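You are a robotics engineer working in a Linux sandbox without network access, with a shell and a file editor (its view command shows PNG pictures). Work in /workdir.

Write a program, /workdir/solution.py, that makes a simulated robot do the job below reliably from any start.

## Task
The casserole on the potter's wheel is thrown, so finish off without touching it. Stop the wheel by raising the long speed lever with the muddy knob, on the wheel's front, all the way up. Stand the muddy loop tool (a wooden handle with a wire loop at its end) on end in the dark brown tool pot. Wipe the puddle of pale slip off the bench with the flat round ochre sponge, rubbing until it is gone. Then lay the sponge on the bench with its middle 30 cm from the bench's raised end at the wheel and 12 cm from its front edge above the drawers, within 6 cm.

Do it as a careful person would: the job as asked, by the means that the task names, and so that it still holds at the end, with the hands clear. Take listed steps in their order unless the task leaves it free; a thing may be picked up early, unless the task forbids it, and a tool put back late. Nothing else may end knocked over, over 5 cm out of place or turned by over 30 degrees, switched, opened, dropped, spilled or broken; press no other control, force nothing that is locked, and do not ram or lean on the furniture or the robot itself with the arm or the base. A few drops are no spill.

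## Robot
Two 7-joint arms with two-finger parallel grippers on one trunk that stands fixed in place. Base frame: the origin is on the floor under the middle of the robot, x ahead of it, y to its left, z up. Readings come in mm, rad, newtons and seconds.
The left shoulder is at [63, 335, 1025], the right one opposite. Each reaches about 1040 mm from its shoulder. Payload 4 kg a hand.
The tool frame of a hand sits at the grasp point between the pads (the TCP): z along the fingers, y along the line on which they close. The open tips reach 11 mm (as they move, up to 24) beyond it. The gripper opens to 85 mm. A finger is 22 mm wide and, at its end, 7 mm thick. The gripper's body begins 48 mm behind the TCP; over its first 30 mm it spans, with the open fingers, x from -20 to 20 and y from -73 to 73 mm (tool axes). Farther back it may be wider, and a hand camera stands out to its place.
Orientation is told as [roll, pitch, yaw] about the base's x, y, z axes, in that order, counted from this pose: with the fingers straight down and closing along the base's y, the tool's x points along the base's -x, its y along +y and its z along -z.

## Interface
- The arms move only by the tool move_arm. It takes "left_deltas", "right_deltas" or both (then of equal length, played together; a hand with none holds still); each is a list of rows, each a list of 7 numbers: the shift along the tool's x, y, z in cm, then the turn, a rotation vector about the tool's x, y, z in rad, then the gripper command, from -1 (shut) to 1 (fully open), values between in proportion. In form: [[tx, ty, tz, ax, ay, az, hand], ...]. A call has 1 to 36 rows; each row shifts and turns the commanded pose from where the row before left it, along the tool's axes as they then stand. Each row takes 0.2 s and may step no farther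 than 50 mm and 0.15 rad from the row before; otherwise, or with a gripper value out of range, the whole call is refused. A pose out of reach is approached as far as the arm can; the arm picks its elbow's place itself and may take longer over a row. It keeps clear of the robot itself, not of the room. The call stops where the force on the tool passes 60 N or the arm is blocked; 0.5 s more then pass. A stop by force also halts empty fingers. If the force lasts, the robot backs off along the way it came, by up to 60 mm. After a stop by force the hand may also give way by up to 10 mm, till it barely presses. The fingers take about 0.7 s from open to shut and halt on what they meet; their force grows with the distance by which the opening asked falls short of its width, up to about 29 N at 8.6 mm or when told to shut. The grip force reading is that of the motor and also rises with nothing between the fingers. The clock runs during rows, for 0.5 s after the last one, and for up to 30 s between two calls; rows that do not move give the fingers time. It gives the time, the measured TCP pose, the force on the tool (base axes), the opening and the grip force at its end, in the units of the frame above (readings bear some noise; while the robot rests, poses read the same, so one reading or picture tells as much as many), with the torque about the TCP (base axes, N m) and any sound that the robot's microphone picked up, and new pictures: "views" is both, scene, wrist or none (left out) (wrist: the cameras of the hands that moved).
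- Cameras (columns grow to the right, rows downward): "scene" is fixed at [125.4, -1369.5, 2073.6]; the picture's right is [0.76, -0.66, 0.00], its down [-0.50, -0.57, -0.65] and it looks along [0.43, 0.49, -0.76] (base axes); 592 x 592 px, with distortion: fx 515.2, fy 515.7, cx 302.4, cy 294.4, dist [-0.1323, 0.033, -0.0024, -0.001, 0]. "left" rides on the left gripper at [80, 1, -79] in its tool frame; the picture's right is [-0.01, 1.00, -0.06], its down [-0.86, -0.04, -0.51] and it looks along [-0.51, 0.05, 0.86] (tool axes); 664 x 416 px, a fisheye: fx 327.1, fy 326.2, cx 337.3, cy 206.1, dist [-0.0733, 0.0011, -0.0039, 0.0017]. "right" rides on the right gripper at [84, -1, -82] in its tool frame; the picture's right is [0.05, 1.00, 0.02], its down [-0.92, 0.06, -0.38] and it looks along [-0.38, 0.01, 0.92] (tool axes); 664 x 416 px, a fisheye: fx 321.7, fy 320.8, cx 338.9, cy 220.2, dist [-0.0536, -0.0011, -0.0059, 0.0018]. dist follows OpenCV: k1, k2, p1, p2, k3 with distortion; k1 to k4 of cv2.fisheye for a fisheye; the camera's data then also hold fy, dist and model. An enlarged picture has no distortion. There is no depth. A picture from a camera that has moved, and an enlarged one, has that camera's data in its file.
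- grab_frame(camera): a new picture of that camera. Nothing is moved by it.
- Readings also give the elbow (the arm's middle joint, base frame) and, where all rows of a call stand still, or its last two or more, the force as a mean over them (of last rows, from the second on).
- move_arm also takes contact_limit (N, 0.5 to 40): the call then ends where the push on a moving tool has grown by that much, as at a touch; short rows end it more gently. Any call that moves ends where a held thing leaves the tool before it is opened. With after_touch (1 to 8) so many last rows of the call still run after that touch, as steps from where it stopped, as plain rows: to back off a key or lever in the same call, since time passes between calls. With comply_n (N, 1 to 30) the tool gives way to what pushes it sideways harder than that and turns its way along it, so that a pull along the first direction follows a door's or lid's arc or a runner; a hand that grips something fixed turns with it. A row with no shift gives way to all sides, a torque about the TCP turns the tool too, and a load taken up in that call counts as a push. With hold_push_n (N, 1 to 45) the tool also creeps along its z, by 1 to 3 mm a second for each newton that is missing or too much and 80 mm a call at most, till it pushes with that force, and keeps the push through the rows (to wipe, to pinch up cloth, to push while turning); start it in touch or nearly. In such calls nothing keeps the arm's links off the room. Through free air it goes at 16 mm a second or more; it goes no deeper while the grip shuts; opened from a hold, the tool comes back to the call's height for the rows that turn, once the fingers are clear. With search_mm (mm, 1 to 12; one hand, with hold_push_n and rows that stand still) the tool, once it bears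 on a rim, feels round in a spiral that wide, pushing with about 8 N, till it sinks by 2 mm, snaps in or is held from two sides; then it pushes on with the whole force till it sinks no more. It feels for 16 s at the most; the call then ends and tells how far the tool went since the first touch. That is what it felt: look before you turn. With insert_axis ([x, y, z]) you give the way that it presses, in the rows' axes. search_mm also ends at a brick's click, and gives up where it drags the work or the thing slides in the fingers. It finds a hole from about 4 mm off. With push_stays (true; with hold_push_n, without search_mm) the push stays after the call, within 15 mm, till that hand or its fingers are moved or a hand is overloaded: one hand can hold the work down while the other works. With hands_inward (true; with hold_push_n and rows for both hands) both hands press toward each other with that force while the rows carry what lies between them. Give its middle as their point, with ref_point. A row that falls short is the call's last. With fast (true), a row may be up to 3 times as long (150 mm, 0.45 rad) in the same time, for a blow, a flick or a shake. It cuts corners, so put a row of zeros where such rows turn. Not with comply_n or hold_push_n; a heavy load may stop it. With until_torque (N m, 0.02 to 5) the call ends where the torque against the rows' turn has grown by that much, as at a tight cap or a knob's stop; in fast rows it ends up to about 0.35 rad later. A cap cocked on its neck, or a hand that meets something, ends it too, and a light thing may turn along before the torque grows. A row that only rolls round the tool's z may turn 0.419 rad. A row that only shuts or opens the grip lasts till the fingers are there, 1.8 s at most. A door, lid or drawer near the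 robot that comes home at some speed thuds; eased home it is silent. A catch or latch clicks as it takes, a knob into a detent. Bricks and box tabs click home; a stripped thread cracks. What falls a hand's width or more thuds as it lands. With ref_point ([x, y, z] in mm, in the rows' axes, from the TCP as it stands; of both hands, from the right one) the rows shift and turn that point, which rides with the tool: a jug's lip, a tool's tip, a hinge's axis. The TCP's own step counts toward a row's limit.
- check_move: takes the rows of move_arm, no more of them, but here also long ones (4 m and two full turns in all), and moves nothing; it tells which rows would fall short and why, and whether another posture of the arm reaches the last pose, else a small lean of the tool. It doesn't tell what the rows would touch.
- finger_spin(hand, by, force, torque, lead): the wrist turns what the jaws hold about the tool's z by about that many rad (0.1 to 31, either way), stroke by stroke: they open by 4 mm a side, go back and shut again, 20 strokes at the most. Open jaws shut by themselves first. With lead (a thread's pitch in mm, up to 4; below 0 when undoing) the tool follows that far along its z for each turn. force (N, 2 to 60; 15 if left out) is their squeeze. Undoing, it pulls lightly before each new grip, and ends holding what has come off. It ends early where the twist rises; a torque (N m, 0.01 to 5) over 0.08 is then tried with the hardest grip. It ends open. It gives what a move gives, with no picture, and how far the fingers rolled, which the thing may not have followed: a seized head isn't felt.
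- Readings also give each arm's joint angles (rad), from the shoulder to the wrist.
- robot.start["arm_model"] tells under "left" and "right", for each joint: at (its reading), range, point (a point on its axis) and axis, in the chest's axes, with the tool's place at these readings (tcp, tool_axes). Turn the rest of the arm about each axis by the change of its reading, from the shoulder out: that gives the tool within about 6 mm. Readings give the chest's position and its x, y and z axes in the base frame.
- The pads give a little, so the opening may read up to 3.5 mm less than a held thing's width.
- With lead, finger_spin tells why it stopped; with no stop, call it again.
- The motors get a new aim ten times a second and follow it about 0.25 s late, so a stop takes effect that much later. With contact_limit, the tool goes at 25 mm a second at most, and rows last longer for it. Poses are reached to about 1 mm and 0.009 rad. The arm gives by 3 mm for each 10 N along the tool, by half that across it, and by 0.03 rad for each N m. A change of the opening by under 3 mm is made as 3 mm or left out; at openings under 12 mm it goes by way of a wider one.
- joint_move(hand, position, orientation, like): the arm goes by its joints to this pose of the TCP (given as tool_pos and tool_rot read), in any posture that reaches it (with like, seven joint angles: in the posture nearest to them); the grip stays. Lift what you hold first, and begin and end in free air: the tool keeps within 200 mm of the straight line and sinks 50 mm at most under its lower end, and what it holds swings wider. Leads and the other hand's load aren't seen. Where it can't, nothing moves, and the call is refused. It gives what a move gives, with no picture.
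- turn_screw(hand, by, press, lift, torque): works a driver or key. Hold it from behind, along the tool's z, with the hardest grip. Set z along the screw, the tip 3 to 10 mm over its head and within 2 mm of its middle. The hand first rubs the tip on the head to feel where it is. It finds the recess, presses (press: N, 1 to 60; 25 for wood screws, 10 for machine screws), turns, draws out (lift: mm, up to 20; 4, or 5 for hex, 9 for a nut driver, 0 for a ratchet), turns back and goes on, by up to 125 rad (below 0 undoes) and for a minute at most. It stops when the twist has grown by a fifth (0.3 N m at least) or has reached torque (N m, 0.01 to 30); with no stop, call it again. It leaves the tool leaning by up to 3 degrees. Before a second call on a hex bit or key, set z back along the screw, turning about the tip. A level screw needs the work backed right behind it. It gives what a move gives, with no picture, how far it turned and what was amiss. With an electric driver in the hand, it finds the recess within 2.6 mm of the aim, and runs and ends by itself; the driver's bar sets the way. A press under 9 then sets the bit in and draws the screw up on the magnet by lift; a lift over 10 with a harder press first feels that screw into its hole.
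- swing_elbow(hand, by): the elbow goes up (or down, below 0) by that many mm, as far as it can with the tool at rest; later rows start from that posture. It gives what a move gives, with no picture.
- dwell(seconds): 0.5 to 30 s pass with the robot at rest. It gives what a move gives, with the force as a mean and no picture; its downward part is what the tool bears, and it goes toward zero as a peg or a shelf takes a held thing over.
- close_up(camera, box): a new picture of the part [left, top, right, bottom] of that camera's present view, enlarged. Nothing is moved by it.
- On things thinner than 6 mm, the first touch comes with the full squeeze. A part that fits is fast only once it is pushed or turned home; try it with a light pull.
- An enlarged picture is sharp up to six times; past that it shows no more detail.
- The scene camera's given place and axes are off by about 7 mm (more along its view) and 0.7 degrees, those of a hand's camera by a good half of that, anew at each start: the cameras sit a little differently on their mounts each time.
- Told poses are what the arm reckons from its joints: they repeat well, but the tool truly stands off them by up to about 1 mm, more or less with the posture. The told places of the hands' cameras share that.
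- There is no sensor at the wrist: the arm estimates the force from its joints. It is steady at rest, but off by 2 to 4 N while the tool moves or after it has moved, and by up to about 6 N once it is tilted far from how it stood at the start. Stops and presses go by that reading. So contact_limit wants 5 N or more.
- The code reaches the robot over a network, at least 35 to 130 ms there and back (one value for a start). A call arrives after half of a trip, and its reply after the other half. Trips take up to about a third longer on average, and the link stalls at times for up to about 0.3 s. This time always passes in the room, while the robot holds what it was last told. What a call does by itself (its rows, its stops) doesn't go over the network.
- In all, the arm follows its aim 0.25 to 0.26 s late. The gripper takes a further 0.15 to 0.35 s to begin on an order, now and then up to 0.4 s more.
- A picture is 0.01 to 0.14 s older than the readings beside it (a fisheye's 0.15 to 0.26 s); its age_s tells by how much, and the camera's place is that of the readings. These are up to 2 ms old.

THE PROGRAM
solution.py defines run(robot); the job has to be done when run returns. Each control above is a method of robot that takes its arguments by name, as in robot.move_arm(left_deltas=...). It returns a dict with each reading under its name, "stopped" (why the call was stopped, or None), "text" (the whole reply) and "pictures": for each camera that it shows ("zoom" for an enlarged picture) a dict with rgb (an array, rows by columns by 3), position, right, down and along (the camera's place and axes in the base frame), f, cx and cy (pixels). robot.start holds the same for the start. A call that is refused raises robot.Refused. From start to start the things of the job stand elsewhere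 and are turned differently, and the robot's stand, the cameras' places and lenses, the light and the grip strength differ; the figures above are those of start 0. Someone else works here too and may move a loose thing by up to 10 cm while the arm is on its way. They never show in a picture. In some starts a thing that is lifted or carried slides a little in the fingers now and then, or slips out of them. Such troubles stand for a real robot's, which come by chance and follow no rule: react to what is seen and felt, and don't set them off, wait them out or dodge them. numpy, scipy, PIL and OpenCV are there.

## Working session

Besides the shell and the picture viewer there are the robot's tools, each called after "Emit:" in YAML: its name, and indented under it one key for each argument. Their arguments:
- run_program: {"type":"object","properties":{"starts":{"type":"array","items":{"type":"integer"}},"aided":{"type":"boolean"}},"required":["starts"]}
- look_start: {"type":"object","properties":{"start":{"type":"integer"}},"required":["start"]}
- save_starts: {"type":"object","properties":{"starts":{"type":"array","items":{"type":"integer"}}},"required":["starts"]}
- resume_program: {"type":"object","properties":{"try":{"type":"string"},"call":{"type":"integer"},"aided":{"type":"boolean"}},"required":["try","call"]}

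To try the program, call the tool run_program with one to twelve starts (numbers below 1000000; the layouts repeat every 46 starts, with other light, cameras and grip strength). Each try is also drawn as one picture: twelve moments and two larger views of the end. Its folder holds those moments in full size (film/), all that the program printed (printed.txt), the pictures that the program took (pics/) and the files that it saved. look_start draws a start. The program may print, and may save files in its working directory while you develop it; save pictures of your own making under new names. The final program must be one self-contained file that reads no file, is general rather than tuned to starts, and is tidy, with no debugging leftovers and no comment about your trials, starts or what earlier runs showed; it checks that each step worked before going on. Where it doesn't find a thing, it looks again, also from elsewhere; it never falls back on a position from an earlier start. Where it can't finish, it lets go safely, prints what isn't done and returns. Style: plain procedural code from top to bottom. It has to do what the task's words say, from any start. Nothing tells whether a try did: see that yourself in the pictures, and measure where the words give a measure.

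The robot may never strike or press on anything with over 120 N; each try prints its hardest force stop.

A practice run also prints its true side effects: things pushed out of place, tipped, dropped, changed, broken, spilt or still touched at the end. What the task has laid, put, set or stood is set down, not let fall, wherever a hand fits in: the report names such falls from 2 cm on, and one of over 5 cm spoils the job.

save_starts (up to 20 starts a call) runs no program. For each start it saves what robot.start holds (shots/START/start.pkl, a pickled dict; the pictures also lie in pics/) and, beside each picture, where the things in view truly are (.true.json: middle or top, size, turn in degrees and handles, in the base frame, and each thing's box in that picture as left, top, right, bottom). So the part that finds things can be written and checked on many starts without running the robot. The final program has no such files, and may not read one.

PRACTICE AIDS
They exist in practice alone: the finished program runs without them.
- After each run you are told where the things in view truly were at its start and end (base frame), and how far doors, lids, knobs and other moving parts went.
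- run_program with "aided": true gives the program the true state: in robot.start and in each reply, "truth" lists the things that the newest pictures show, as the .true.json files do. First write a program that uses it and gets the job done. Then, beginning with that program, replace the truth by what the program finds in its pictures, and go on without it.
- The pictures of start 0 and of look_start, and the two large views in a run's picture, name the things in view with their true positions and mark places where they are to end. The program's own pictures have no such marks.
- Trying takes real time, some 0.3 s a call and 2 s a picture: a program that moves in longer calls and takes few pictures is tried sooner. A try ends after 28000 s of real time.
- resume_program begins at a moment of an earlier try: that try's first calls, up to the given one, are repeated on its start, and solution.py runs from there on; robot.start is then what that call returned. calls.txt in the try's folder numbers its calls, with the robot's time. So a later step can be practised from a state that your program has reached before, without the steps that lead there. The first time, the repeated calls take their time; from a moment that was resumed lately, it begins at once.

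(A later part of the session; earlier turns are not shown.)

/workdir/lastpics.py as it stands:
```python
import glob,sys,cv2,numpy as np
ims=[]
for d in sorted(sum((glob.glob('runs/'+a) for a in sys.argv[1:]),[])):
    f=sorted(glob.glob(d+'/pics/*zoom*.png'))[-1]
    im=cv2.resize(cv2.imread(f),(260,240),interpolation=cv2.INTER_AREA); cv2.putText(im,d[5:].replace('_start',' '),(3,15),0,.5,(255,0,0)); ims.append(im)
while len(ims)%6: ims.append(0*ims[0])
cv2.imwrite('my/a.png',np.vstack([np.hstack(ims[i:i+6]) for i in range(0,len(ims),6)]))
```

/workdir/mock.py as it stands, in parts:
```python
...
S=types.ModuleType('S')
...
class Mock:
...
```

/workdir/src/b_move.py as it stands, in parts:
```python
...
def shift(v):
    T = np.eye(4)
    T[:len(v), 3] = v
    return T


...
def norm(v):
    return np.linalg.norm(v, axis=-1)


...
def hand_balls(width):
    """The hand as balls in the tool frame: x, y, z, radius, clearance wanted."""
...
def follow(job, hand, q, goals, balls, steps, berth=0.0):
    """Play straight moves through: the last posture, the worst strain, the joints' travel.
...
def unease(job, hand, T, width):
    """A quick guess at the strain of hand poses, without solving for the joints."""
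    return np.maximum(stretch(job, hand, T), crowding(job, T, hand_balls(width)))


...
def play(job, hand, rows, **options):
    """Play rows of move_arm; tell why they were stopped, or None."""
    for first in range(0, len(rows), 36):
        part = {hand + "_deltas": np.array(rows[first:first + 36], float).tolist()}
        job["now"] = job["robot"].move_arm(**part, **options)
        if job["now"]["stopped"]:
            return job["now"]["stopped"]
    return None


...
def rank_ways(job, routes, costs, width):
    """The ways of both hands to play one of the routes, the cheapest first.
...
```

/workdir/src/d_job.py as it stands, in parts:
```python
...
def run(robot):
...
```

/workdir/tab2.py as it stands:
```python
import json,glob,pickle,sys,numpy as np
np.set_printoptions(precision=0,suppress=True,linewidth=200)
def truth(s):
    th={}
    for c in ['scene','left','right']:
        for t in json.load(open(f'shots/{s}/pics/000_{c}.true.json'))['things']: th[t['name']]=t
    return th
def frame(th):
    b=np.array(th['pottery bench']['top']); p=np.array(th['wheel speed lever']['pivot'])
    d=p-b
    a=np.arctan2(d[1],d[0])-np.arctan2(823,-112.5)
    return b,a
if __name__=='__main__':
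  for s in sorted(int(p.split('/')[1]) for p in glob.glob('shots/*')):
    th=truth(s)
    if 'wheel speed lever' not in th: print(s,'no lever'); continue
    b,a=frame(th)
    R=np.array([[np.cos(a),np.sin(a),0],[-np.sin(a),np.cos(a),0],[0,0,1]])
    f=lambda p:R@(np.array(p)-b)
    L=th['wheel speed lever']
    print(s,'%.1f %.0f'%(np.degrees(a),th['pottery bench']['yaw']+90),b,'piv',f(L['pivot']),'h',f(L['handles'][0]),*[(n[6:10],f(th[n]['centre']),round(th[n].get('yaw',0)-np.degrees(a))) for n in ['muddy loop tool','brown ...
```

Emit:
run_program:
  starts: [5386,17840,179047,165181,57739,80639,46457,29512,158153,124804,16685,39410]
  aided: false

```text
start 5386: the program ran to its end; ended at 240 s after 118 calls; force stops 0; side effects: none; picture: runs/036_start5386/film.png
truly, at the start (base frame, mm): wheel speed lever middle [703.0, 246.0, 551.0], turned to 20.0 degrees (shut 0.0, open 30.0); muddy loop tool middle [482.0, -231.0, 731.0], turned 48.0 degrees; brown tool pot middle [617.0, -317.0, 781.0], turned 146.0 degrees; muddy round sponge middle [743.0, -27.0, 735.0]; pottery bench top [698.0, -624.0, 723.0], turned -96.0 degrees
truly, at the end (base frame, mm): wheel speed lever middle [702.0, 241.0, 565.0], turned to 0.0 degrees (shut 0.0, open 30.0); muddy loop tool middle [629.0, -333.0, 794.0], turned 134.0 degrees; brown tool pot middle [617.0, -317.0, 781.0], turned 146.0 degrees; muddy round sponge middle [513.0, -218.0, 735.0]; pottery bench top [698.0, -624.0, 723.0], turned -96.0 degrees
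truly, parts that move: wheel speed lever turns from 0 (shut) to 30 (open) degrees: 20 at the start, -0 to 20 on the way, 0 at the end; wheel head turns from 0 (shut) to 360 (open) degrees: 22160.3 at the start, 22160.3 to 30203.8 on the way, 30203.8 at the end; wheel power switch turns from 0 (shut) to 24 (open) degrees: 24 at the start, 24 to 24 on the way, 24 at the end; wheel reverse switch turns from 0 (shut) to 24 (open) degrees: -0 at the start, -0 to -0 on the way, -0 at the end; calliper leg turns from 0 (shut) to 70 (open) degrees: 0 at the start, 0 to 0 on the way, 0 at the end; banding wheel top turns from 0 (shut) to 360 (open) degrees: -0 at the start, -0 to -0 on the way, -0 at the end; top bench drawer slides from 0 (shut) to 360 (open) mm: 0 at the start, 0 to 0 on the way, 0 at the end; middle bench drawer slides from 0 (shut) to 360 (open) mm: 0 at the start, 0 to 0 on the way, 0 at the end
Done.

start 17840: the program ran to its end; ended at 288 s after 135 calls; force stops 0; side effects: none; picture: runs/036_start17840/film.png
truly, at the start (base frame, mm): wheel speed lever middle [642.0, 61.0, 533.0], turned to 20.0 degrees (shut 0.0, open 30.0); muddy loop tool middle [533.0, -444.0, 713.0], turned -125.0 degrees; brown tool pot middle [675.0, -474.0, 764.0], turned -6.0 degrees; muddy round sponge middle [741.0, -196.0, 718.0]; pottery bench top [828.0, -789.0, 706.0], turned -84.0 degrees
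truly, at the end (base frame, mm): wheel speed lever middle [643.0, 56.0, 547.0], turned to 0.0 degrees (shut 0.0, open 30.0); muddy loop tool middle [693.0, -475.0, 776.0], turned 177.0 degrees; brown tool pot middle [675.0, -474.0, 764.0], turned -6.0 degrees; muddy round sponge middle [558.0, -436.0, 717.0]; pottery bench top [828.0, -789.0, 706.0], turned -84.0 degrees
truly, parts that move: wheel speed lever turns from 0 (shut) to 30 (open) degrees: 20 at the start, -0 to 20 on the way, 0 at the end; wheel head turns from 0 (shut) to 360 (open) degrees: 36346.4 at the start, 36346.4 to 44479.4 on the way, 44479.4 at the end; wheel power switch turns from 0 (shut) to 24 (open) degrees: 24 at the start, 24 to 24 on the way, 24 at the end; wheel reverse switch turns from 0 (shut) to 24 (open) degrees: -0 at the start, -0 to -0 on the way, -0 at the end; calliper leg turns from 0 (shut) to 70 (open) degrees: 0 at the start, 0 to 0 on the way, 0 at the end; top bench drawer slides from 0 (shut) to 360 (open) mm: 0 at the start, 0 to 0 on the way, 0 at the end; banding wheel top turns from 0 (shut) to 360 (open) degrees: -0 at the start, -0 to -0 on the way, -0 at the end; middle bench drawer slides from 0 (shut) to 360 (open) mm: 0 at the start, 0 to 0 on the way, 0 at the end
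The attempt failed: the loop tool has moved
Done.

start 179047: the program ran to its end; ended at 251 s after 117 calls; force stops 0; side effects: none; picture: runs/036_start179047/film.png
truly, at the start (base frame, mm): wheel speed lever middle [566.0, 148.0, 536.0], turned to 20.0 degrees (shut 0.0, open 30.0); muddy loop tool middle [369.0, -402.0, 716.0], turned -125.0 degrees; brown tool pot middle [545.0, -463.0, 766.0], turned -83.0 degrees; muddy round sponge middle [646.0, -116.0, 720.0]; pottery bench top [687.0, -713.0, 709.0], turned -88.0 degrees; middle-sized clay ball middle [697.0, -342.0, 740.0]; wet clay dab middle [610.0, -47.0, 721.0]
truly, at the end (base frame, mm): wheel speed lever middle [566.0, 143.0, 550.0], turned to 0.0 degrees (shut 0.0, open 30.0); muddy loop tool middle [543.0, -443.0, 779.0], turned -83.0 degrees; brown tool pot middle [545.0, -463.0, 766.0], turned -83.0 degrees; muddy round sponge middle [445.0, -342.0, 720.0]; pottery bench top [687.0, -713.0, 709.0], turned -88.0 degrees
truly, parts that move: wheel speed lever turns from 0 (shut) to 30 (open) degrees: 20 at the start, -0 to 20 on the way, 0 at the end; wheel head turns from 0 (shut) to 360 (open) degrees: 22977.8 at the start, 22977.8 to 31155.4 on the way, 31155.4 at the end; wheel power switch turns from 0 (shut) to 24 (open) degrees: 24 at the start, 24 to 24 on the way, 24 at the end; wheel reverse switch turns from 0 (shut) to 24 (open) degrees: -0 at the start, -0 to -0 on the way, -0 at the end; calliper leg turns from 0 (shut) to 70 (open) degrees: 0 at the start, 0 to 0 on the way, 0 at the end; top bench drawer slides from 0 (shut) to 360 (open) mm: 0 at the start, 0 to 0 on the way, 0 at the end; banding wheel top turns from 0 (shut) to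 360 (open) degrees: -0 at the start, -0 to -0 on the way, -0 at the end; middle bench drawer slides from 0 (shut) to 360 (open) mm: 0 at the start, 0 to 0 on the way, 0 at the end
Done.

start 165181: the program ran to its end; ended at 256 s after 113 calls; force stops 0; side effects: none; picture: runs/036_start165181/film.png
truly, at the start (base frame, mm): wheel speed lever middle [521.0, 127.0, 543.0], turned to 20.0 degrees (shut 0.0, open 30.0); muddy loop tool middle [402.0, -418.0, 723.0], turned -77.0 degrees; brown tool pot middle [551.0, -459.0, 774.0], turned -15.0 degrees; muddy round sponge middle [612.0, -133.0, 728.0]; pottery bench top [678.0, -728.0, 716.0], turned -86.0 degrees; wet clay dab middle [573.0, -66.0, 729.0]; wet clay casserole middle [728.0, 208.0, 764.0]
truly, at the end (base frame, mm): wheel speed lever middle [521.0, 122.0, 557.0], turned to 0.0 degrees (shut 0.0, open 30.0); muddy loop tool middle [564.0, -473.0, 785.0], turned 138.0 degrees; brown tool pot middle [551.0, -459.0, 774.0], turned -15.0 degrees; muddy round sponge middle [421.0, -361.0, 727.0]; pottery bench top [678.0, -728.0, 716.0], turned -86.0 degrees
truly, parts that move: wheel speed lever turns from 0 (shut) to 30 (open) degrees: 20 at the start, -0 to 20 on the way, 0 at the end; wheel head turns from 0 (shut) to 360 (open) degrees: 27362.4 at the start, 27362.4 to 35577.4 on the way, 35577.4 at the end; wheel power switch turns from 0 (shut) to 24 (open) degrees: 24 at the start, 24 to 24 on the way, 24 at the end; wheel reverse switch turns from 0 (shut) to 24 (open) degrees: -0 at the start, -0 to -0 on the way, -0 at the end; calliper leg turns from 0 (shut) to 70 (open) degrees: 0 at the start, 0 to 0 on the way, 0 at the end; top bench drawer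 slides from 0 (shut) to 360 (open) mm: 0 at the start, 0 to 0 on the way, 0 at the end; middle bench drawer slides from 0 (shut) to 360 (open) mm: 0 at the start, 0 to 0 on the way, 0 at the end; banding wheel top turns from 0 (shut) to 360 (open) degrees: -0 at the start, -0 to -0 on the way, -0 at the end
Done.

start 57739: the program ran to its end; ended at 330 s after 154 calls; force stops 0; side effects: none; picture: runs/036_start57739/film.png
truly, at the start (base frame, mm): wheel speed lever middle [761.0, 434.0, 537.0], turned to 20.0 degrees (shut 0.0, open 30.0); muddy loop tool middle [693.0, -117.0, 718.0], turned -142.0 degrees; brown tool pot middle [830.0, -145.0, 768.0], turned 6.0 degrees; muddy round sponge middle [863.0, 177.0, 722.0]; pottery bench top [956.0, -414.0, 710.0], turned -83.0 degrees
truly, at the end (base frame, mm): wheel speed lever middle [762.0, 428.0, 551.0], turned to 0.0 degrees (shut 0.0, open 30.0); muddy loop tool middle [847.0, -143.0, 780.0], turned -171.0 degrees; brown tool pot middle [830.0, -145.0, 768.0], turned 6.0 degrees; muddy round sponge middle [677.0, -60.0, 722.0]; pottery bench top [956.0, -414.0, 710.0], turned -83.0 degrees
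truly, parts that move: wheel speed lever turns from 0 (shut) to 30 (open) degrees: 20 at the start, -0 to 20 on the way, 0 at the end; wheel head turns from 0 (shut) to 360 (open) degrees: 32251.8 at the start, 32251.8 to 40436.4 on the way, 40436.4 at the end; wheel power switch turns from 0 (shut) to 24 (open) degrees: 24 at the start, 24 to 24 on the way, 24 at the end; wheel reverse switch turns from 0 (shut) to 24 (open) degrees: -0 at the start, -0 to -0 on the way, -0 at the end; top bench drawer slides from 0 (shut) to 360 (open) mm: 0 at the start, 0 to 0 on the way, 0 at the end; calliper leg turns from 0 (shut) to 70 (open) degrees: 0 at the start, 0 to 0 on the way, 0 at the end; banding wheel top turns from 0 (shut) to 360 (open) degrees: -0 at the start, -0 to -0 on the way, -0 at the end; middle bench drawer slides from 0 (shut) to 360 (open) mm: 0 at the start, 0 to 0 on the way, 0 at the end
The attempt failed: stopped in row 3 (left hand): the held thing left the tool; the commanded pose is now the measured one
Done.

start 80639: the program ran to its end; ended at 293 s after 145 calls; force stops 0; side effects: none; picture: runs/036_start80639/film.png
truly, at the start (base frame, mm): wheel speed lever middle [519.0, 156.0, 548.0], turned to 20.0 degrees (shut 0.0, open 30.0); muddy loop tool middle [362.0, -283.0, 728.0], turned 14.0 degrees; brown tool pot middle [436.0, -464.0, 778.0], turned 16.0 degrees; muddy round sponge middle [585.0, -112.0, 732.0]; pottery bench top [595.0, -710.0, 721.0], turned -91.0 degrees; middle-sized clay ball middle [625.0, -340.0, 752.0]; pointed wooden rib middle [644.0, -177.0, 724.0], turned -91.0 degrees; plaster block middle [714.0, -238.0, 738.0], turned -80.0 degrees; wet clay dab middle [553.0,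 -41.0, 733.0]; small clay lump middle [700.0, -158.0, 734.0]; small clay ball middle [742.0, -368.0, 749.0]; wet clay casserole middle [733.0, 217.0, 769.0]
truly, at the end (base frame, mm): wheel speed lever middle [519.0, 151.0, 562.0], turned to 0.0 degrees (shut 0.0, open 30.0); muddy loop tool middle [430.0, -446.0, 790.0], turned -73.0 degrees; brown tool pot middle [436.0, -464.0, 778.0], turned 16.0 degrees; muddy round sponge middle [370.0, -321.0, 732.0]; pottery bench top [595.0, -710.0, 721.0], turned -91.0 degrees
truly, parts that move: wheel speed lever turns from 0 (shut) to 30 (open) degrees: 20 at the start, -0 to 20 on the way, 0 at the end; wheel head turns from 0 (shut) to 360 (open) degrees: 22398.5 at the start, 22398.5 to 30421.8 on the way, 30421.8 at the end; wheel power switch turns from 0 (shut) to 24 (open) degrees: 24 at the start, 24 to 24 on the way, 24 at the end; wheel reverse switch turns from 0 (shut) to 24 (open) degrees: -0 at the start, -0 to -0 on the way, -0 at the end; calliper leg turns from 0 (shut) to 70 (open) degrees: 0 at the start, 0 to 0 on the way, 0 at the end; top bench drawer slides from 0 (shut) to 360 (open) mm: 0 at the start, 0 to 0 on the way, 0 at the end; middle bench drawer slides from 0 (shut) to 360 (open) mm: 0 at the start, 0 to 0 on the way, 0 at the end; banding wheel top turns from 0 (shut) to 360 (open) degrees: -0 at the start, -0 to -0 on the way, -0 at the end
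The attempt failed: no arm reaches a place on the bench
Done.

start 46457: the program ran to its end; ended at 271 s after 125 calls; force stops 0; side effects: none; picture: runs/036_start46457/film.png
truly, at the start (base frame, mm): wheel speed lever middle [762.0, -403.0, 542.0], turned to 20.0 degrees (shut 0.0, open 30.0); muddy loop tool middle [288.0, -643.0, 722.0], turned 41.0 degrees; brown tool pot middle [337.0, -781.0, 772.0], turned -152.0 degrees; muddy round sponge middle [625.0, -642.0, 726.0]; pottery bench top [220.0, -1083.0, 715.0], turned -135.0 degrees; wet clay dab middle [651.0, -569.0, 728.0]
truly, at the end (base frame, mm): wheel speed lever middle [758.0, -407.0, 556.0], turned to 0.0 degrees (shut 0.0, open 30.0); muddy loop tool middle [349.0, -767.0, 785.0], turned -132.0 degrees; brown tool pot middle [337.0, -781.0, 772.0], turned -152.0 degrees; muddy round sponge middle [322.0, -649.0, 726.0]; pottery bench top [220.0, -1083.0, 715.0], turned -135.0 degrees
truly, parts that move: wheel speed lever turns from 0 (shut) to 30 (open) degrees: 20 at the start, -0 to 20 on the way, 0 at the end; wheel head turns from 0 (shut) to 360 (open) degrees: 43599.5 at the start, 43599.5 to 51835.1 on the way, 51835.1 at the end; wheel power switch turns from 0 (shut) to 24 (open) degrees: 24 at the start, 24 to 24 on the way, 24 at the end; wheel reverse switch turns from 0 (shut) to 24 (open) degrees: -0 at the start, -0 to -0 on the way, -0 at the end; calliper leg turns from 0 (shut) to 70 (open) degrees: 0 at the start, 0 to 0 on the way, 0 at the end; top bench drawer slides from 0 (shut) to 360 (open) mm: 0 at the start, 0 to 0 on the way, 0 at the end; middle bench drawer slides from 0 (shut) to 360 (open) mm: 0 at the start, 0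 to 0 on the way, 0 at the end; banding wheel top turns from 0 (shut) to 360 (open) degrees: -0 at the start, -0 to -0 on the way, -0 at the end
The attempt failed: the bench was not found
Done.

start 29512: the program ran to its end; ended at 263 s after 121 calls; force stops 0; side effects: none; picture: runs/036_start29512/film.png
truly, at the start (base frame, mm): wheel speed lever middle [561.0, 158.0, 548.0], turned to 20.0 degrees (shut 0.0, open 30.0); muddy loop tool middle [383.0, -318.0, 728.0], turned -30.0 degrees; brown tool pot middle [568.0, -348.0, 778.0], turned 113.0 degrees; muddy round sponge middle [640.0, -106.0, 732.0]; pottery bench top [681.0, -703.0, 721.0], turned -88.0 degrees; middle-sized clay ball middle [692.0, -332.0, 752.0]
truly, at the end (base frame, mm): wheel speed lever middle [561.0, 153.0, 562.0], turned to 0.0 degrees (shut 0.0, open 30.0); muddy loop tool middle [573.0, -363.0, 790.0], turned 94.0 degrees; brown tool pot middle [568.0, -348.0, 778.0], turned 113.0 degrees; muddy round sponge middle [438.0, -331.0, 732.0]; pottery bench top [681.0, -703.0, 721.0], turned -88.0 degrees
truly, parts that move: wheel speed lever turns from 0 (shut) to 30 (open) degrees: 20 at the start, -0 to 20 on the way, 0 at the end; wheel head turns from 0 (shut) to 360 (open) degrees: 26946.5 at the start, 26946.5 to 34732.6 on the way, 34732.6 at the end; wheel power switch turns from 0 (shut) to 24 (open) degrees: 24 at the start, 24 to 24 on the way, 24 at the end; wheel reverse switch turns from 0 (shut) to 24 (open) degrees: -0 at the start, -0 to -0 on the way, -0 at the end; calliper leg turns from 0 (shut) to 70 (open) degrees: 0 at the start, 0 to 0 on the way, 0 at the end; top bench drawer slides from 0 (shut) to 360 (open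) mm: 0 at the start, 0 to 0 on the way, 0 at the end; middle bench drawer slides from 0 (shut) to 360 (open) mm: 0 at the start, 0 to 0 on the way, 0 at the end; banding wheel top turns from 0 (shut) to 360 (open) degrees: -0 at the start, -0 to -0 on the way, -0 at the end
Done.

start 158153: the program ran to its end; ended at 233 s after 113 calls; force stops 0; side effects: none; picture: runs/036_start158153/film.png
truly, at the start (base frame, mm): wheel speed lever middle [626.0, 55.0, 546.0], turned to 20.0 degrees (shut 0.0, open 30.0); muddy loop tool middle [473.0, -365.0, 726.0], turned 94.0 degrees; brown tool pot middle [564.0, -506.0, 776.0], turned -87.0 degrees; muddy round sponge middle [674.0, -217.0, 730.0]; pottery bench top [647.0, -815.0, 719.0], turned -95.0 degrees; middle-sized clay ball middle [700.0, -447.0, 750.0]; wet clay dab middle [647.0, -144.0, 732.0]
truly, at the end (base frame, mm): wheel speed lever middle [625.0, 49.0, 560.0], turned to 0.0 degrees (shut 0.0, open 30.0); muddy loop tool middle [565.0, -524.0, 788.0], turned 96.0 degrees; brown tool pot middle [564.0, -506.0, 776.0], turned -87.0 degrees; muddy round sponge middle [447.0, -415.0, 730.0]; pottery bench top [647.0, -815.0, 719.0], turned -95.0 degrees
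truly, parts that move: wheel speed lever turns from 0 (shut) to 30 (open) degrees: 20 at the start, -0 to 20 on the way, 0 at the end; wheel head turns from 0 (shut) to 360 (open) degrees: 24768.9 at the start, 24768.9 to 32559.9 on the way, 32559.9 at the end; wheel power switch turns from 0 (shut) to 24 (open) degrees: 24 at the start, 24 to 24 on the way, 24 at the end; wheel reverse switch turns from 0 (shut) to 24 (open) degrees: -0 at the start, -0 to -0 on the way, -0 at the end; calliper leg turns from 0 (shut) to 70 (open) degrees: 0 at the start, 0 to 0 on the way, 0 at the end; top bench drawer slides from 0 (shut) to 360 (open) mm: 0 at the start, 0 to 0 on the way, 0 at the end; middle bench drawer slides from 0 (shut) to 360 (open) mm: 0 at the start, 0 to 0 on the way, 0 at the end; banding wheel top turns from 0 (shut) to 360 (open) degrees: -0 at the start, -0 to -0 on the way, -0 at the end
Done.

start 124804: the program ran to its end; ended at 285 s after 140 calls; force stops 0; side effects: none; picture: runs/036_start124804/film.png
truly, at the start (base frame, mm): wheel speed lever middle [858.0, 309.0, 540.0], turned to 20.0 degrees (shut 0.0, open 30.0); muddy loop tool middle [694.0, -174.0, 720.0], turned -50.0 degrees; brown tool pot middle [881.0, -231.0, 770.0], turned 81.0 degrees; muddy round sponge middle [952.0, 50.0, 724.0]; pottery bench top [1028.0, -544.0, 713.0], turned -85.0 degrees
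truly, at the end (base frame, mm): wheel speed lever middle [858.0, 304.0, 554.0], turned to 0.0 degrees (shut 0.0, open 30.0); muddy loop tool middle [903.0, -226.0, 783.0], turned -139.0 degrees; brown tool pot middle [881.0, -231.0, 770.0], turned 81.0 degrees; muddy round sponge middle [760.0, -187.0, 724.0]; pottery bench top [1028.0, -544.0, 713.0], turned -85.0 degrees
truly, parts that move: wheel speed lever turns from 0 (shut) to 30 (open) degrees: 20 at the start, 0 to 20 on the way, 0 at the end; wheel head turns from 0 (shut) to 360 (open) degrees: 22628.5 at the start, 22628.5 to 31235.3 on the way, 31235.3 at the end; wheel power switch turns from 0 (shut) to 24 (open) degrees: 24 at the start, 24 to 24 on the way, 24 at the end; wheel reverse switch turns from 0 (shut) to 24 (open) degrees: -0 at the start, -0 to -0 on the way, -0 at the end; calliper leg turns from 0 (shut) to 70 (open) degrees: 0 at the start, 0 to 0 on the way, 0 at the end; top bench drawer slides from 0 (shut) to 360 (open) mm: 0 at the start, 0 to 0 on the way, 0 at the end; banding wheel top turns from 0 (shut) to 360 (open) degrees: -0 at the start, -0 to -0 on the way, -0 at the end; middle bench drawer slides from 0 (shut) to 360 (open) mm: 0 at the start, 0 to 0 on the way, 0 at the end
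The attempt failed: the loop tool has moved
Done.

start 16685: the program ran to its end; ended at 238 s after 113 calls; force stops 0; side effects: none; picture: runs/036_start16685/film.png
truly, at the start (base frame, mm): wheel speed lever middle [704.0, 271.0, 540.0], turned to 20.0 degrees (shut 0.0, open 30.0); muddy loop tool middle [529.0, -150.0, 720.0], turned 123.0 degrees; brown tool pot middle [671.0, -264.0, 770.0], turned -80.0 degrees; muddy round sponge middle [757.0, 0.0, 724.0]; pottery bench top [739.0, -598.0, 712.0], turned -94.0 degrees; wet clay dab middle [729.0, 73.0, 725.0]
truly, at the end (base frame, mm): wheel speed lever middle [704.0, 266.0, 553.0], turned to 0.0 degrees (shut 0.0, open 30.0); muddy loop tool middle [684.0, -279.0, 782.0], turned 134.0 degrees; brown tool pot middle [671.0, -264.0, 770.0], turned -80.0 degrees; muddy round sponge middle [534.0, -203.0, 724.0]; pottery bench top [739.0, -598.0, 712.0], turned -94.0 degrees
truly, parts that move: wheel speed lever turns from 0 (shut) to 30 (open) degrees: 20 at the start, -0 to 20 on the way, 0 at the end; wheel head turns from 0 (shut) to 360 (open) degrees: 22078.4 at the start, 22078.4 to 30498.6 on the way, 30498.6 at the end; wheel power switch turns from 0 (shut) to 24 (open) degrees: 24 at the start, 24 to 24 on the way, 24 at the end; wheel reverse switch turns from 0 (shut) to 24 (open) degrees: -0 at the start, -0 to -0 on the way, -0 at the end; calliper leg turns from 0 (shut) to 70 (open) degrees: 0 at the start, 0 to 0 on the way, 0 at the end; top bench drawer slides from 0 (shut) to 360 (open) mm: 0 at the start, 0 to 0 on the way, 0 at the end; middle bench drawer slides from 0 (shut) to 360 (open) mm: 0 at the start, 0 to 0 on the way, 0 at the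 end; banding wheel top turns from 0 (shut) to 360 (open) degrees: -0 at the start, -0 to -0 on the way, -0 at the end
Done.

start 39410: the program ran to its end; ended at 261 s after 122 calls; force stops 0; side effects: none; picture: runs/036_start39410/film.png
truly, at the start (base frame, mm): wheel speed lever middle [548.0, 229.0, 535.0], turned to 20.0 degrees (shut 0.0, open 30.0); muddy loop tool middle [380.0, -235.0, 715.0], turned -34.0 degrees; brown tool pot middle [546.0, -326.0, 765.0], turned 117.0 degrees; muddy round sponge middle [635.0, -33.0, 719.0]; pottery bench top [694.0, -629.0, 708.0], turned -86.0 degrees; wet clay dab middle [597.0, 35.0, 720.0]; wet clay casserole middle [756.0, 307.0, 755.0]; dry clay crumb middle [615.0, 224.0, 635.0], turned -66.0 degrees; middle-sized clay ball middle [693.0, -258.0, 739.0]; dry clay crumb middle [613.0, 255.0, 630.0], turned -86.0 degrees; pointed wooden rib middle [699.0, -93.0, 711.0], turned -86.0 degrees; square wooden rib middle [775.0, 22.0, 710.0], turned -86.0 degrees
truly, at the end (base frame, mm): wheel speed lever middle [548.0, 223.0, 549.0], turned to 0.0 degrees (shut 0.0, open 30.0); muddy loop tool middle [545.0, -344.0, 777.0], turned 90.0 degrees; brown tool pot middle [546.0, -326.0, 765.0], turned 117.0 degrees; muddy round sponge middle [443.0, -264.0, 719.0]; pottery bench top [694.0, -629.0, 708.0], turned -86.0 degrees
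truly, parts that move: wheel speed lever turns from 0 (shut) to 30 (open) degrees: 20 at the start, -0 to 20 on the way, 0 at the end; wheel head turns from 0 (shut) to 360 (open) degrees: 22168.2 at the start, 22168.2 to 30024.1 on the way, 30024.1 at the end; wheel power switch turns from 0 (shut) to 24 (open) degrees: 24 at the start, 24 to 24 on the way, 24 at the end; wheel reverse switch turns from 0 (shut) to 24 (open) degrees: -0 at the start, -0 to -0 on the way, -0 at the end; calliper leg turns from 0 (shut) to 70 (open) degrees: 0 at the start, 0 to 0 on the way, 0 at the end; top bench drawer slides from 0 (shut) to 360 (open) mm: 0 at the start, 0 to 0 on the way, 0 at the end; middle bench drawer slides from 0 (shut) to 360 (open) mm: 0 at the start, 0 to 0 on the way, 0 at the end; banding wheel top turns from 0 (shut) to 360 (open) degrees: -0 at the start, -0 to -0 on the way, -0 at the end
Done.
```

```bash
cd /workdir && python lastpics.py '036*'; cat > goal.py <<'P'
import numpy as np,sys
out=[]
for a in sys.argv[1:]:
    k,tx,ty,a,sx,sy=map(float,a.split(','))
    a=np.radians(a+90);R=np.array([[np.cos(a),-np.sin(a)],[np.sin(a),np.cos(a)]])
    out.append('%d:%.0f'%(k,np.linalg.norm(np.array([tx-sx,ty-sy])+R@[-230,380])))
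print(*out)
P
python goal.py 5386,698,-624,-96,513,-218 17840,828,-789,-84,558,-436 179047,687,-713,-88,445,-342 165181,678,-728,-86,421,-361 57739,956,-414,-83,677,-60 80639,595,-710,-91,370,-321 46457,220,-1083,-135,322,-649 29512,681,-703,-88,438,-331 158153,647,-815,-95,447,-415 124804,1028,-544,-85,760,-187 16685,739,-598,-94,534,-203 39410,694,-629,-86,443,-264
sed -n '80,145p' runs/036_start80639/calls.txt | tr '\n' ';' | sed 's/move_arm/M/g'; echo; cat runs/036_start80639/pics/$(ls runs/036_start80639/pics | grep right.json | tail -1)
python - <<'P'
import cv2,numpy as np,glob
d='runs/036_start80639/pics/'
fs=sorted(glob.glob(d+'*.png'))
print([f[-14:] for f in fs[-12:]])
ims=[cv2.imread(f) for f in fs[-12:]]
ims=[cv2.resize(i,(int(i.shape[1]*280/i.shape[0]),280)) for i in ims]
ims=[np.pad(i,((0,0),(0,450-i.shape[1]),(0,0))) for i in ims]
cv2.imwrite('my/b.png',np.vstack([np.hstack(ims[i:i+4]) for i in (0,4,8)]))
P
```

```text
5386:6 17840:2 179047:1 165181:4 57739:7 80639:5 46457:5 29512:0 158153:4 124804:6 16685:2 39410:5
80 163.7 s M;81 164.9 s dwell;82 165.0 s grab_frame;83 167.6 s M;84 172.5 s M;85 173.6 s dwell;86 175.0 s M;87 177.8 s M;88 179.2 s M;89 186.9 s M;90 194.7 s M;91 202.5 s M;92 210.3 s M;93 211.7 s M;94 214.5 s M;95 215.6 s dwell;96 218.8 s M;97 219.9 s dwell;98 220.0 s grab_frame;99 220.1 s close_up;100 223.2 s dwell;101 224.8 s M;102 226.9 s M;103 228.1 s M;104 229.2 s M;105 233.2 s M;106 235.4 s M;107 237.0 s M;108 239.5 s M;109 240.6 s dwell;110 240.7 s grab_frame;111 245.5 s M;112 249.7 s M;113 250.7 s dwell;114 250.8 s grab_frame;115 253.4 s M;116 257.2 s M;117 258.2 s dwell;118 259.6 s M;119 264.6 s M;120 265.8 s M;121 266.8 s M;122 270.9 s M;123 273.1 s M;124 274.5 s M;125 277.2 s M;126 278.3 s dwell;127 278.4 s grab_frame;128 281.7 s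 M;129 282.8 s dwell;130 282.8 s grab_frame;131 283.0 s close_up;132 284.0 s M;133 292.9 s joint_move;
{"position": [475.2, -194.0, 1021.4], "right": [-0.2098, -0.9767, -0.0454], "down": [-0.9686, 0.2013, 0.146], "along": [-0.1334, 0.0745, -0.9882], "f": 319.4, "cx": 345.5, "cy": 214.9, "fy": 318.5, "dist": [-0.0494, -0.0039, -0.003, 0.0008], "model": "fisheye", "age_s": 0.232}['/083_right.png', '/090_right.png', '/094_right.png', '/097_right.png', '/102_right.png', '/122_right.png', 's/123_zoom.png', '/148_right.png', '/152_right.png', '/167_right.png', '/171_right.png', 's/172_zoom.png']
```

View /workdir/my/a.png

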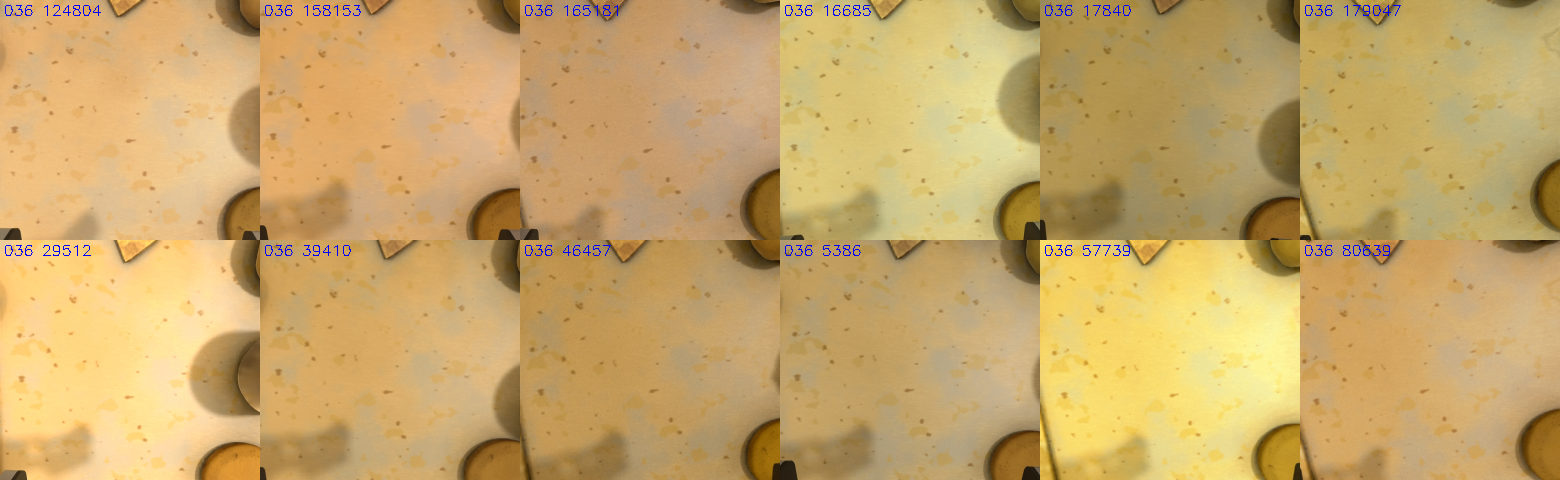

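View /workdir/my/b.png

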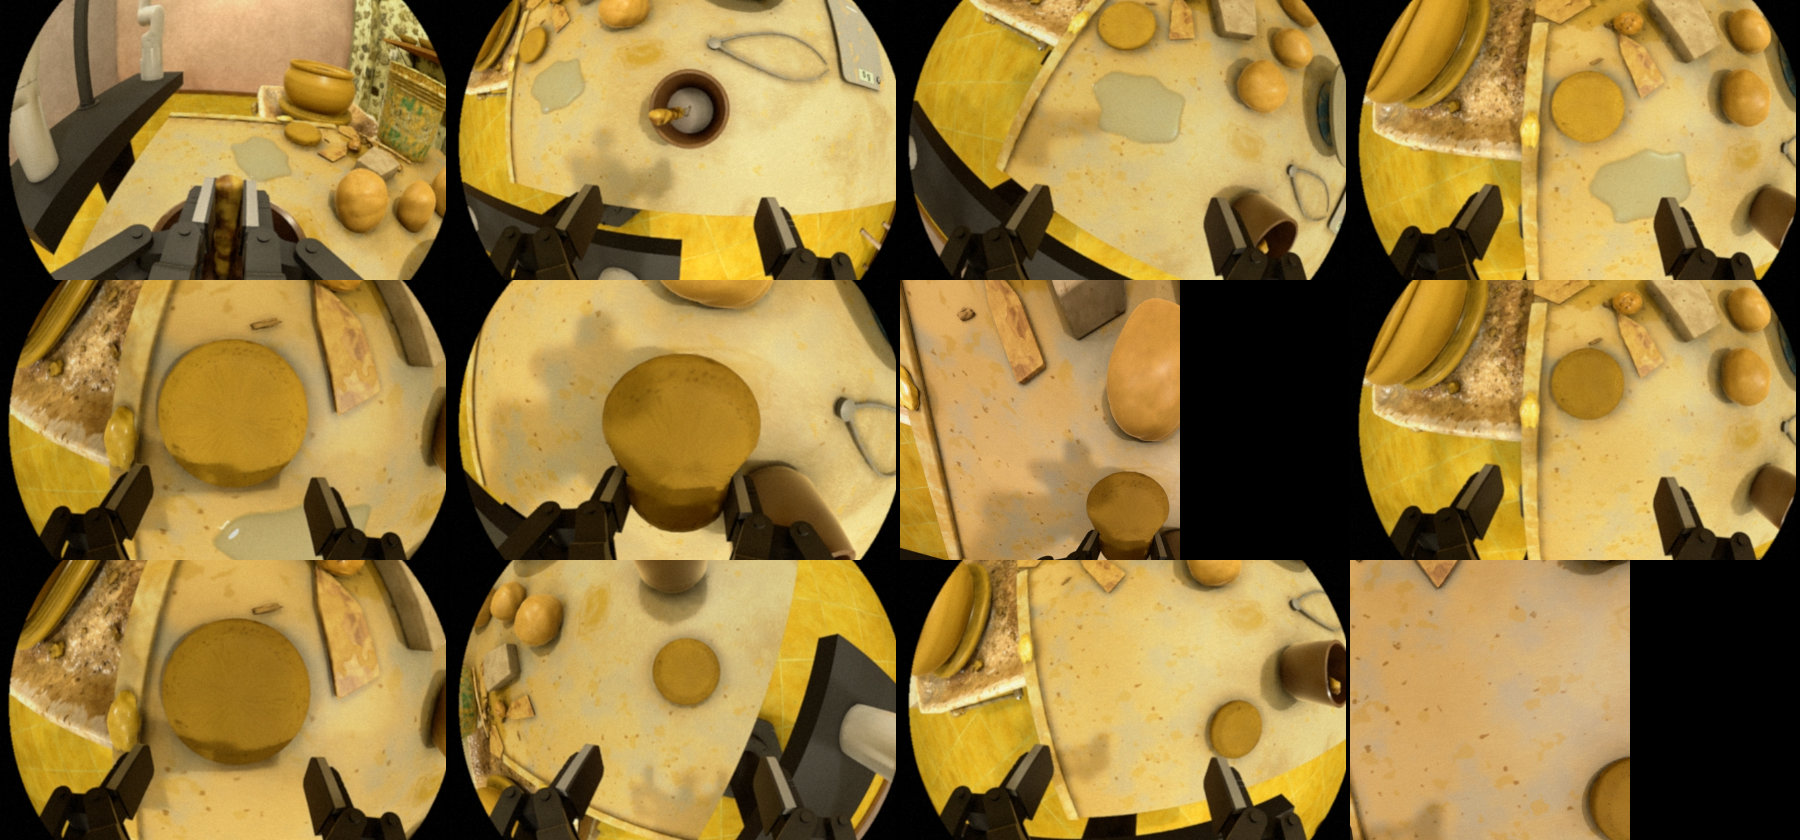

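```bash
cd /workdir && cat > t26.py <<'P'
from mock import *
import sys
for n in sys.argv[1:]:
    m=Mock(n); S.ATTEMPTS=4
    lb=S.__dict__.setdefault('_lb',S.locate_bench)
    S.locate_bench=lambda job:(job.update(dbg=''),lb(job))
    sd=S.__dict__.setdefault('_sd',S.set_down); out=[]
    def set_down(job,poses,costs):
        routes=np.array([[S.shift(45*S.Z)@T,T] for T in poses]); h=job['busy']
        ways=S.rank_ways(job,routes,costs,85.)
        rough=S.unease(job,h,routes,85.).max(1)
        out.append((h,len(poses),(rough<1).sum(),len(ways),[(round(w[0],1),int(w[2]),w[3] is None) for w in ways[:8]]))
        c=np.array(costs)+3*rough**2; picks=[i for i in np.argsort(c) if rough[i]<1]
        out.append(('rough',np.round(rough[:25]*100)))
        q=np.tile(job['now'][h+'_joint angles'],(25,1))
        q,w,t=S.follow(job,h,q,routes[:25,0],np.vstack([S.hand_balls(50),job['load']]),14,20); q2,w2,_=S.follow(job,h,q,routes[:25,1],S.hand_balls(85),4)
        out.append(('strain',np.round(w*100),np.round(w2*100))); out.append(np.round(100*q2[::4])); out.append(np.round(100*np.array(m.start['arm_model'][h]['range']).T))
        sd(job,poses,costs)
    S.set_down=set_down
    with contextlib.redirect_stdout(io.StringIO()): S.run(m)
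    print(n,truth(int(n))['pottery bench']['top']); [print(o) for o in out]
P
python t26.py 1 36
```

```text
1 [595.0, -710.0, 706.0]
('right', 850, np.int64(485), 30, [(np.float64(3.1), 4, False), (np.float64(3.7), 4, False), (np.float64(4.0), 5, False), (np.float64(4.1), 5, False), (np.float64(4.5), 103, False), (np.float64(4.5), 30, False), (np.float64(4.6), 79, False), (np.float64(4.6), 55, False)])
('rough', array([ 11.,  13.,  15.,  17.,  20.,  31.,  58.,  84., 109., 129., 146., 157., 162., 160., 152., 138., 119.,  96.,  70.,  43.,  22.,  19.,  16.,  49.,  53.]))
('strain', array([302., 300., 288., 282., 290., 299., 307., 299., 303., 320., 310., 321., 310., 306., 289., 270., 283., 293., 290., 255., 203., 236., 259., 275., 281.]), array([  0.,   3.,  16.,  31.,  46.,  62.,  78.,  93., 107., 119., 128., 134., 137., 135., 130., 121., 109.,  95.,  78.,  61.,  43.,  26.,  10.,  49.,  53.]))
[[  61.   80.   55.  215.  -51.   47. -180.]
 [  58.   73.   39.  232.  -30.   16. -140.]
 [  43.   70.   26.  250.   -2.  -17.  -94.]
 [  17.   71.   20.  259.   33.  -38.  -37.]
 [ -19.   69.    3.  251.   75.  -26.   14.]
 [ -72.   83.  -63.  231.  109.   27.   56.]
 [ -84.  105.  -98.  213.  107.   75.  124.]]
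[[-305. -220. -305.    3. -305. -204. -305.]
 [ 305.  220.  305.  253.  305.  204.  305.]]
36 [580.0, -624.0, 712.0]
('right', 675, np.int64(330), 235, [(np.float64(0.2), 1, True), (np.float64(0.3), 2, True), (np.float64(0.4), 3, True), (np.float64(0.7), 4, True), (np.float64(1.1), 5, True), (np.float64(1.6), 52, True), (np.float64(1.6), 53, True), (np.float64(1.6), 51, True)])
('rough', array([ 51.,  11.,  13.,  15.,  17.,  20.,  30.,  57.,  84., 110., 132., 151., 165., 173., 174., 169., 158., 141., 120.,  95.,  69., 137., 145., 133.,  73.]))
('strain', array([  0.,   0.,   0.,  13.,  27.,  42.,  57.,  72.,  87., 101., 114., 124., 132., 136., 140., 143., 145., 147., 147., 148., 147., 149., 149., 145., 182.]), array([ 51.,   0.,   4.,  17.,  31.,  46.,  62.,  77.,  93., 107., 121., 132., 140., 145., 147., 144., 137., 126., 113.,  99.,  84., 137., 145., 133., 101.]))
[[  94.   84.   72.  213.  -69.   62. -184.]
 [  92.   74.   50.  227.  -46.   30. -147.]
 [  79.   69.   31.  246.   -9.   -4. -117.]
 [  66.   70.   36.  260.   43.  -36.  -83.]
 [  46.   71.   44.  259.   95.  -49.  -38.]
 [  27.   69.   37.  243.  159.  -44.  -21.]
 [  77.  102.  112.  226. -130.  111. -293.]]
[[-305. -220. -305.    3. -305. -204. -305.]
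 [ 305.  220.  305.  253.  305.  204.  305.]]
```

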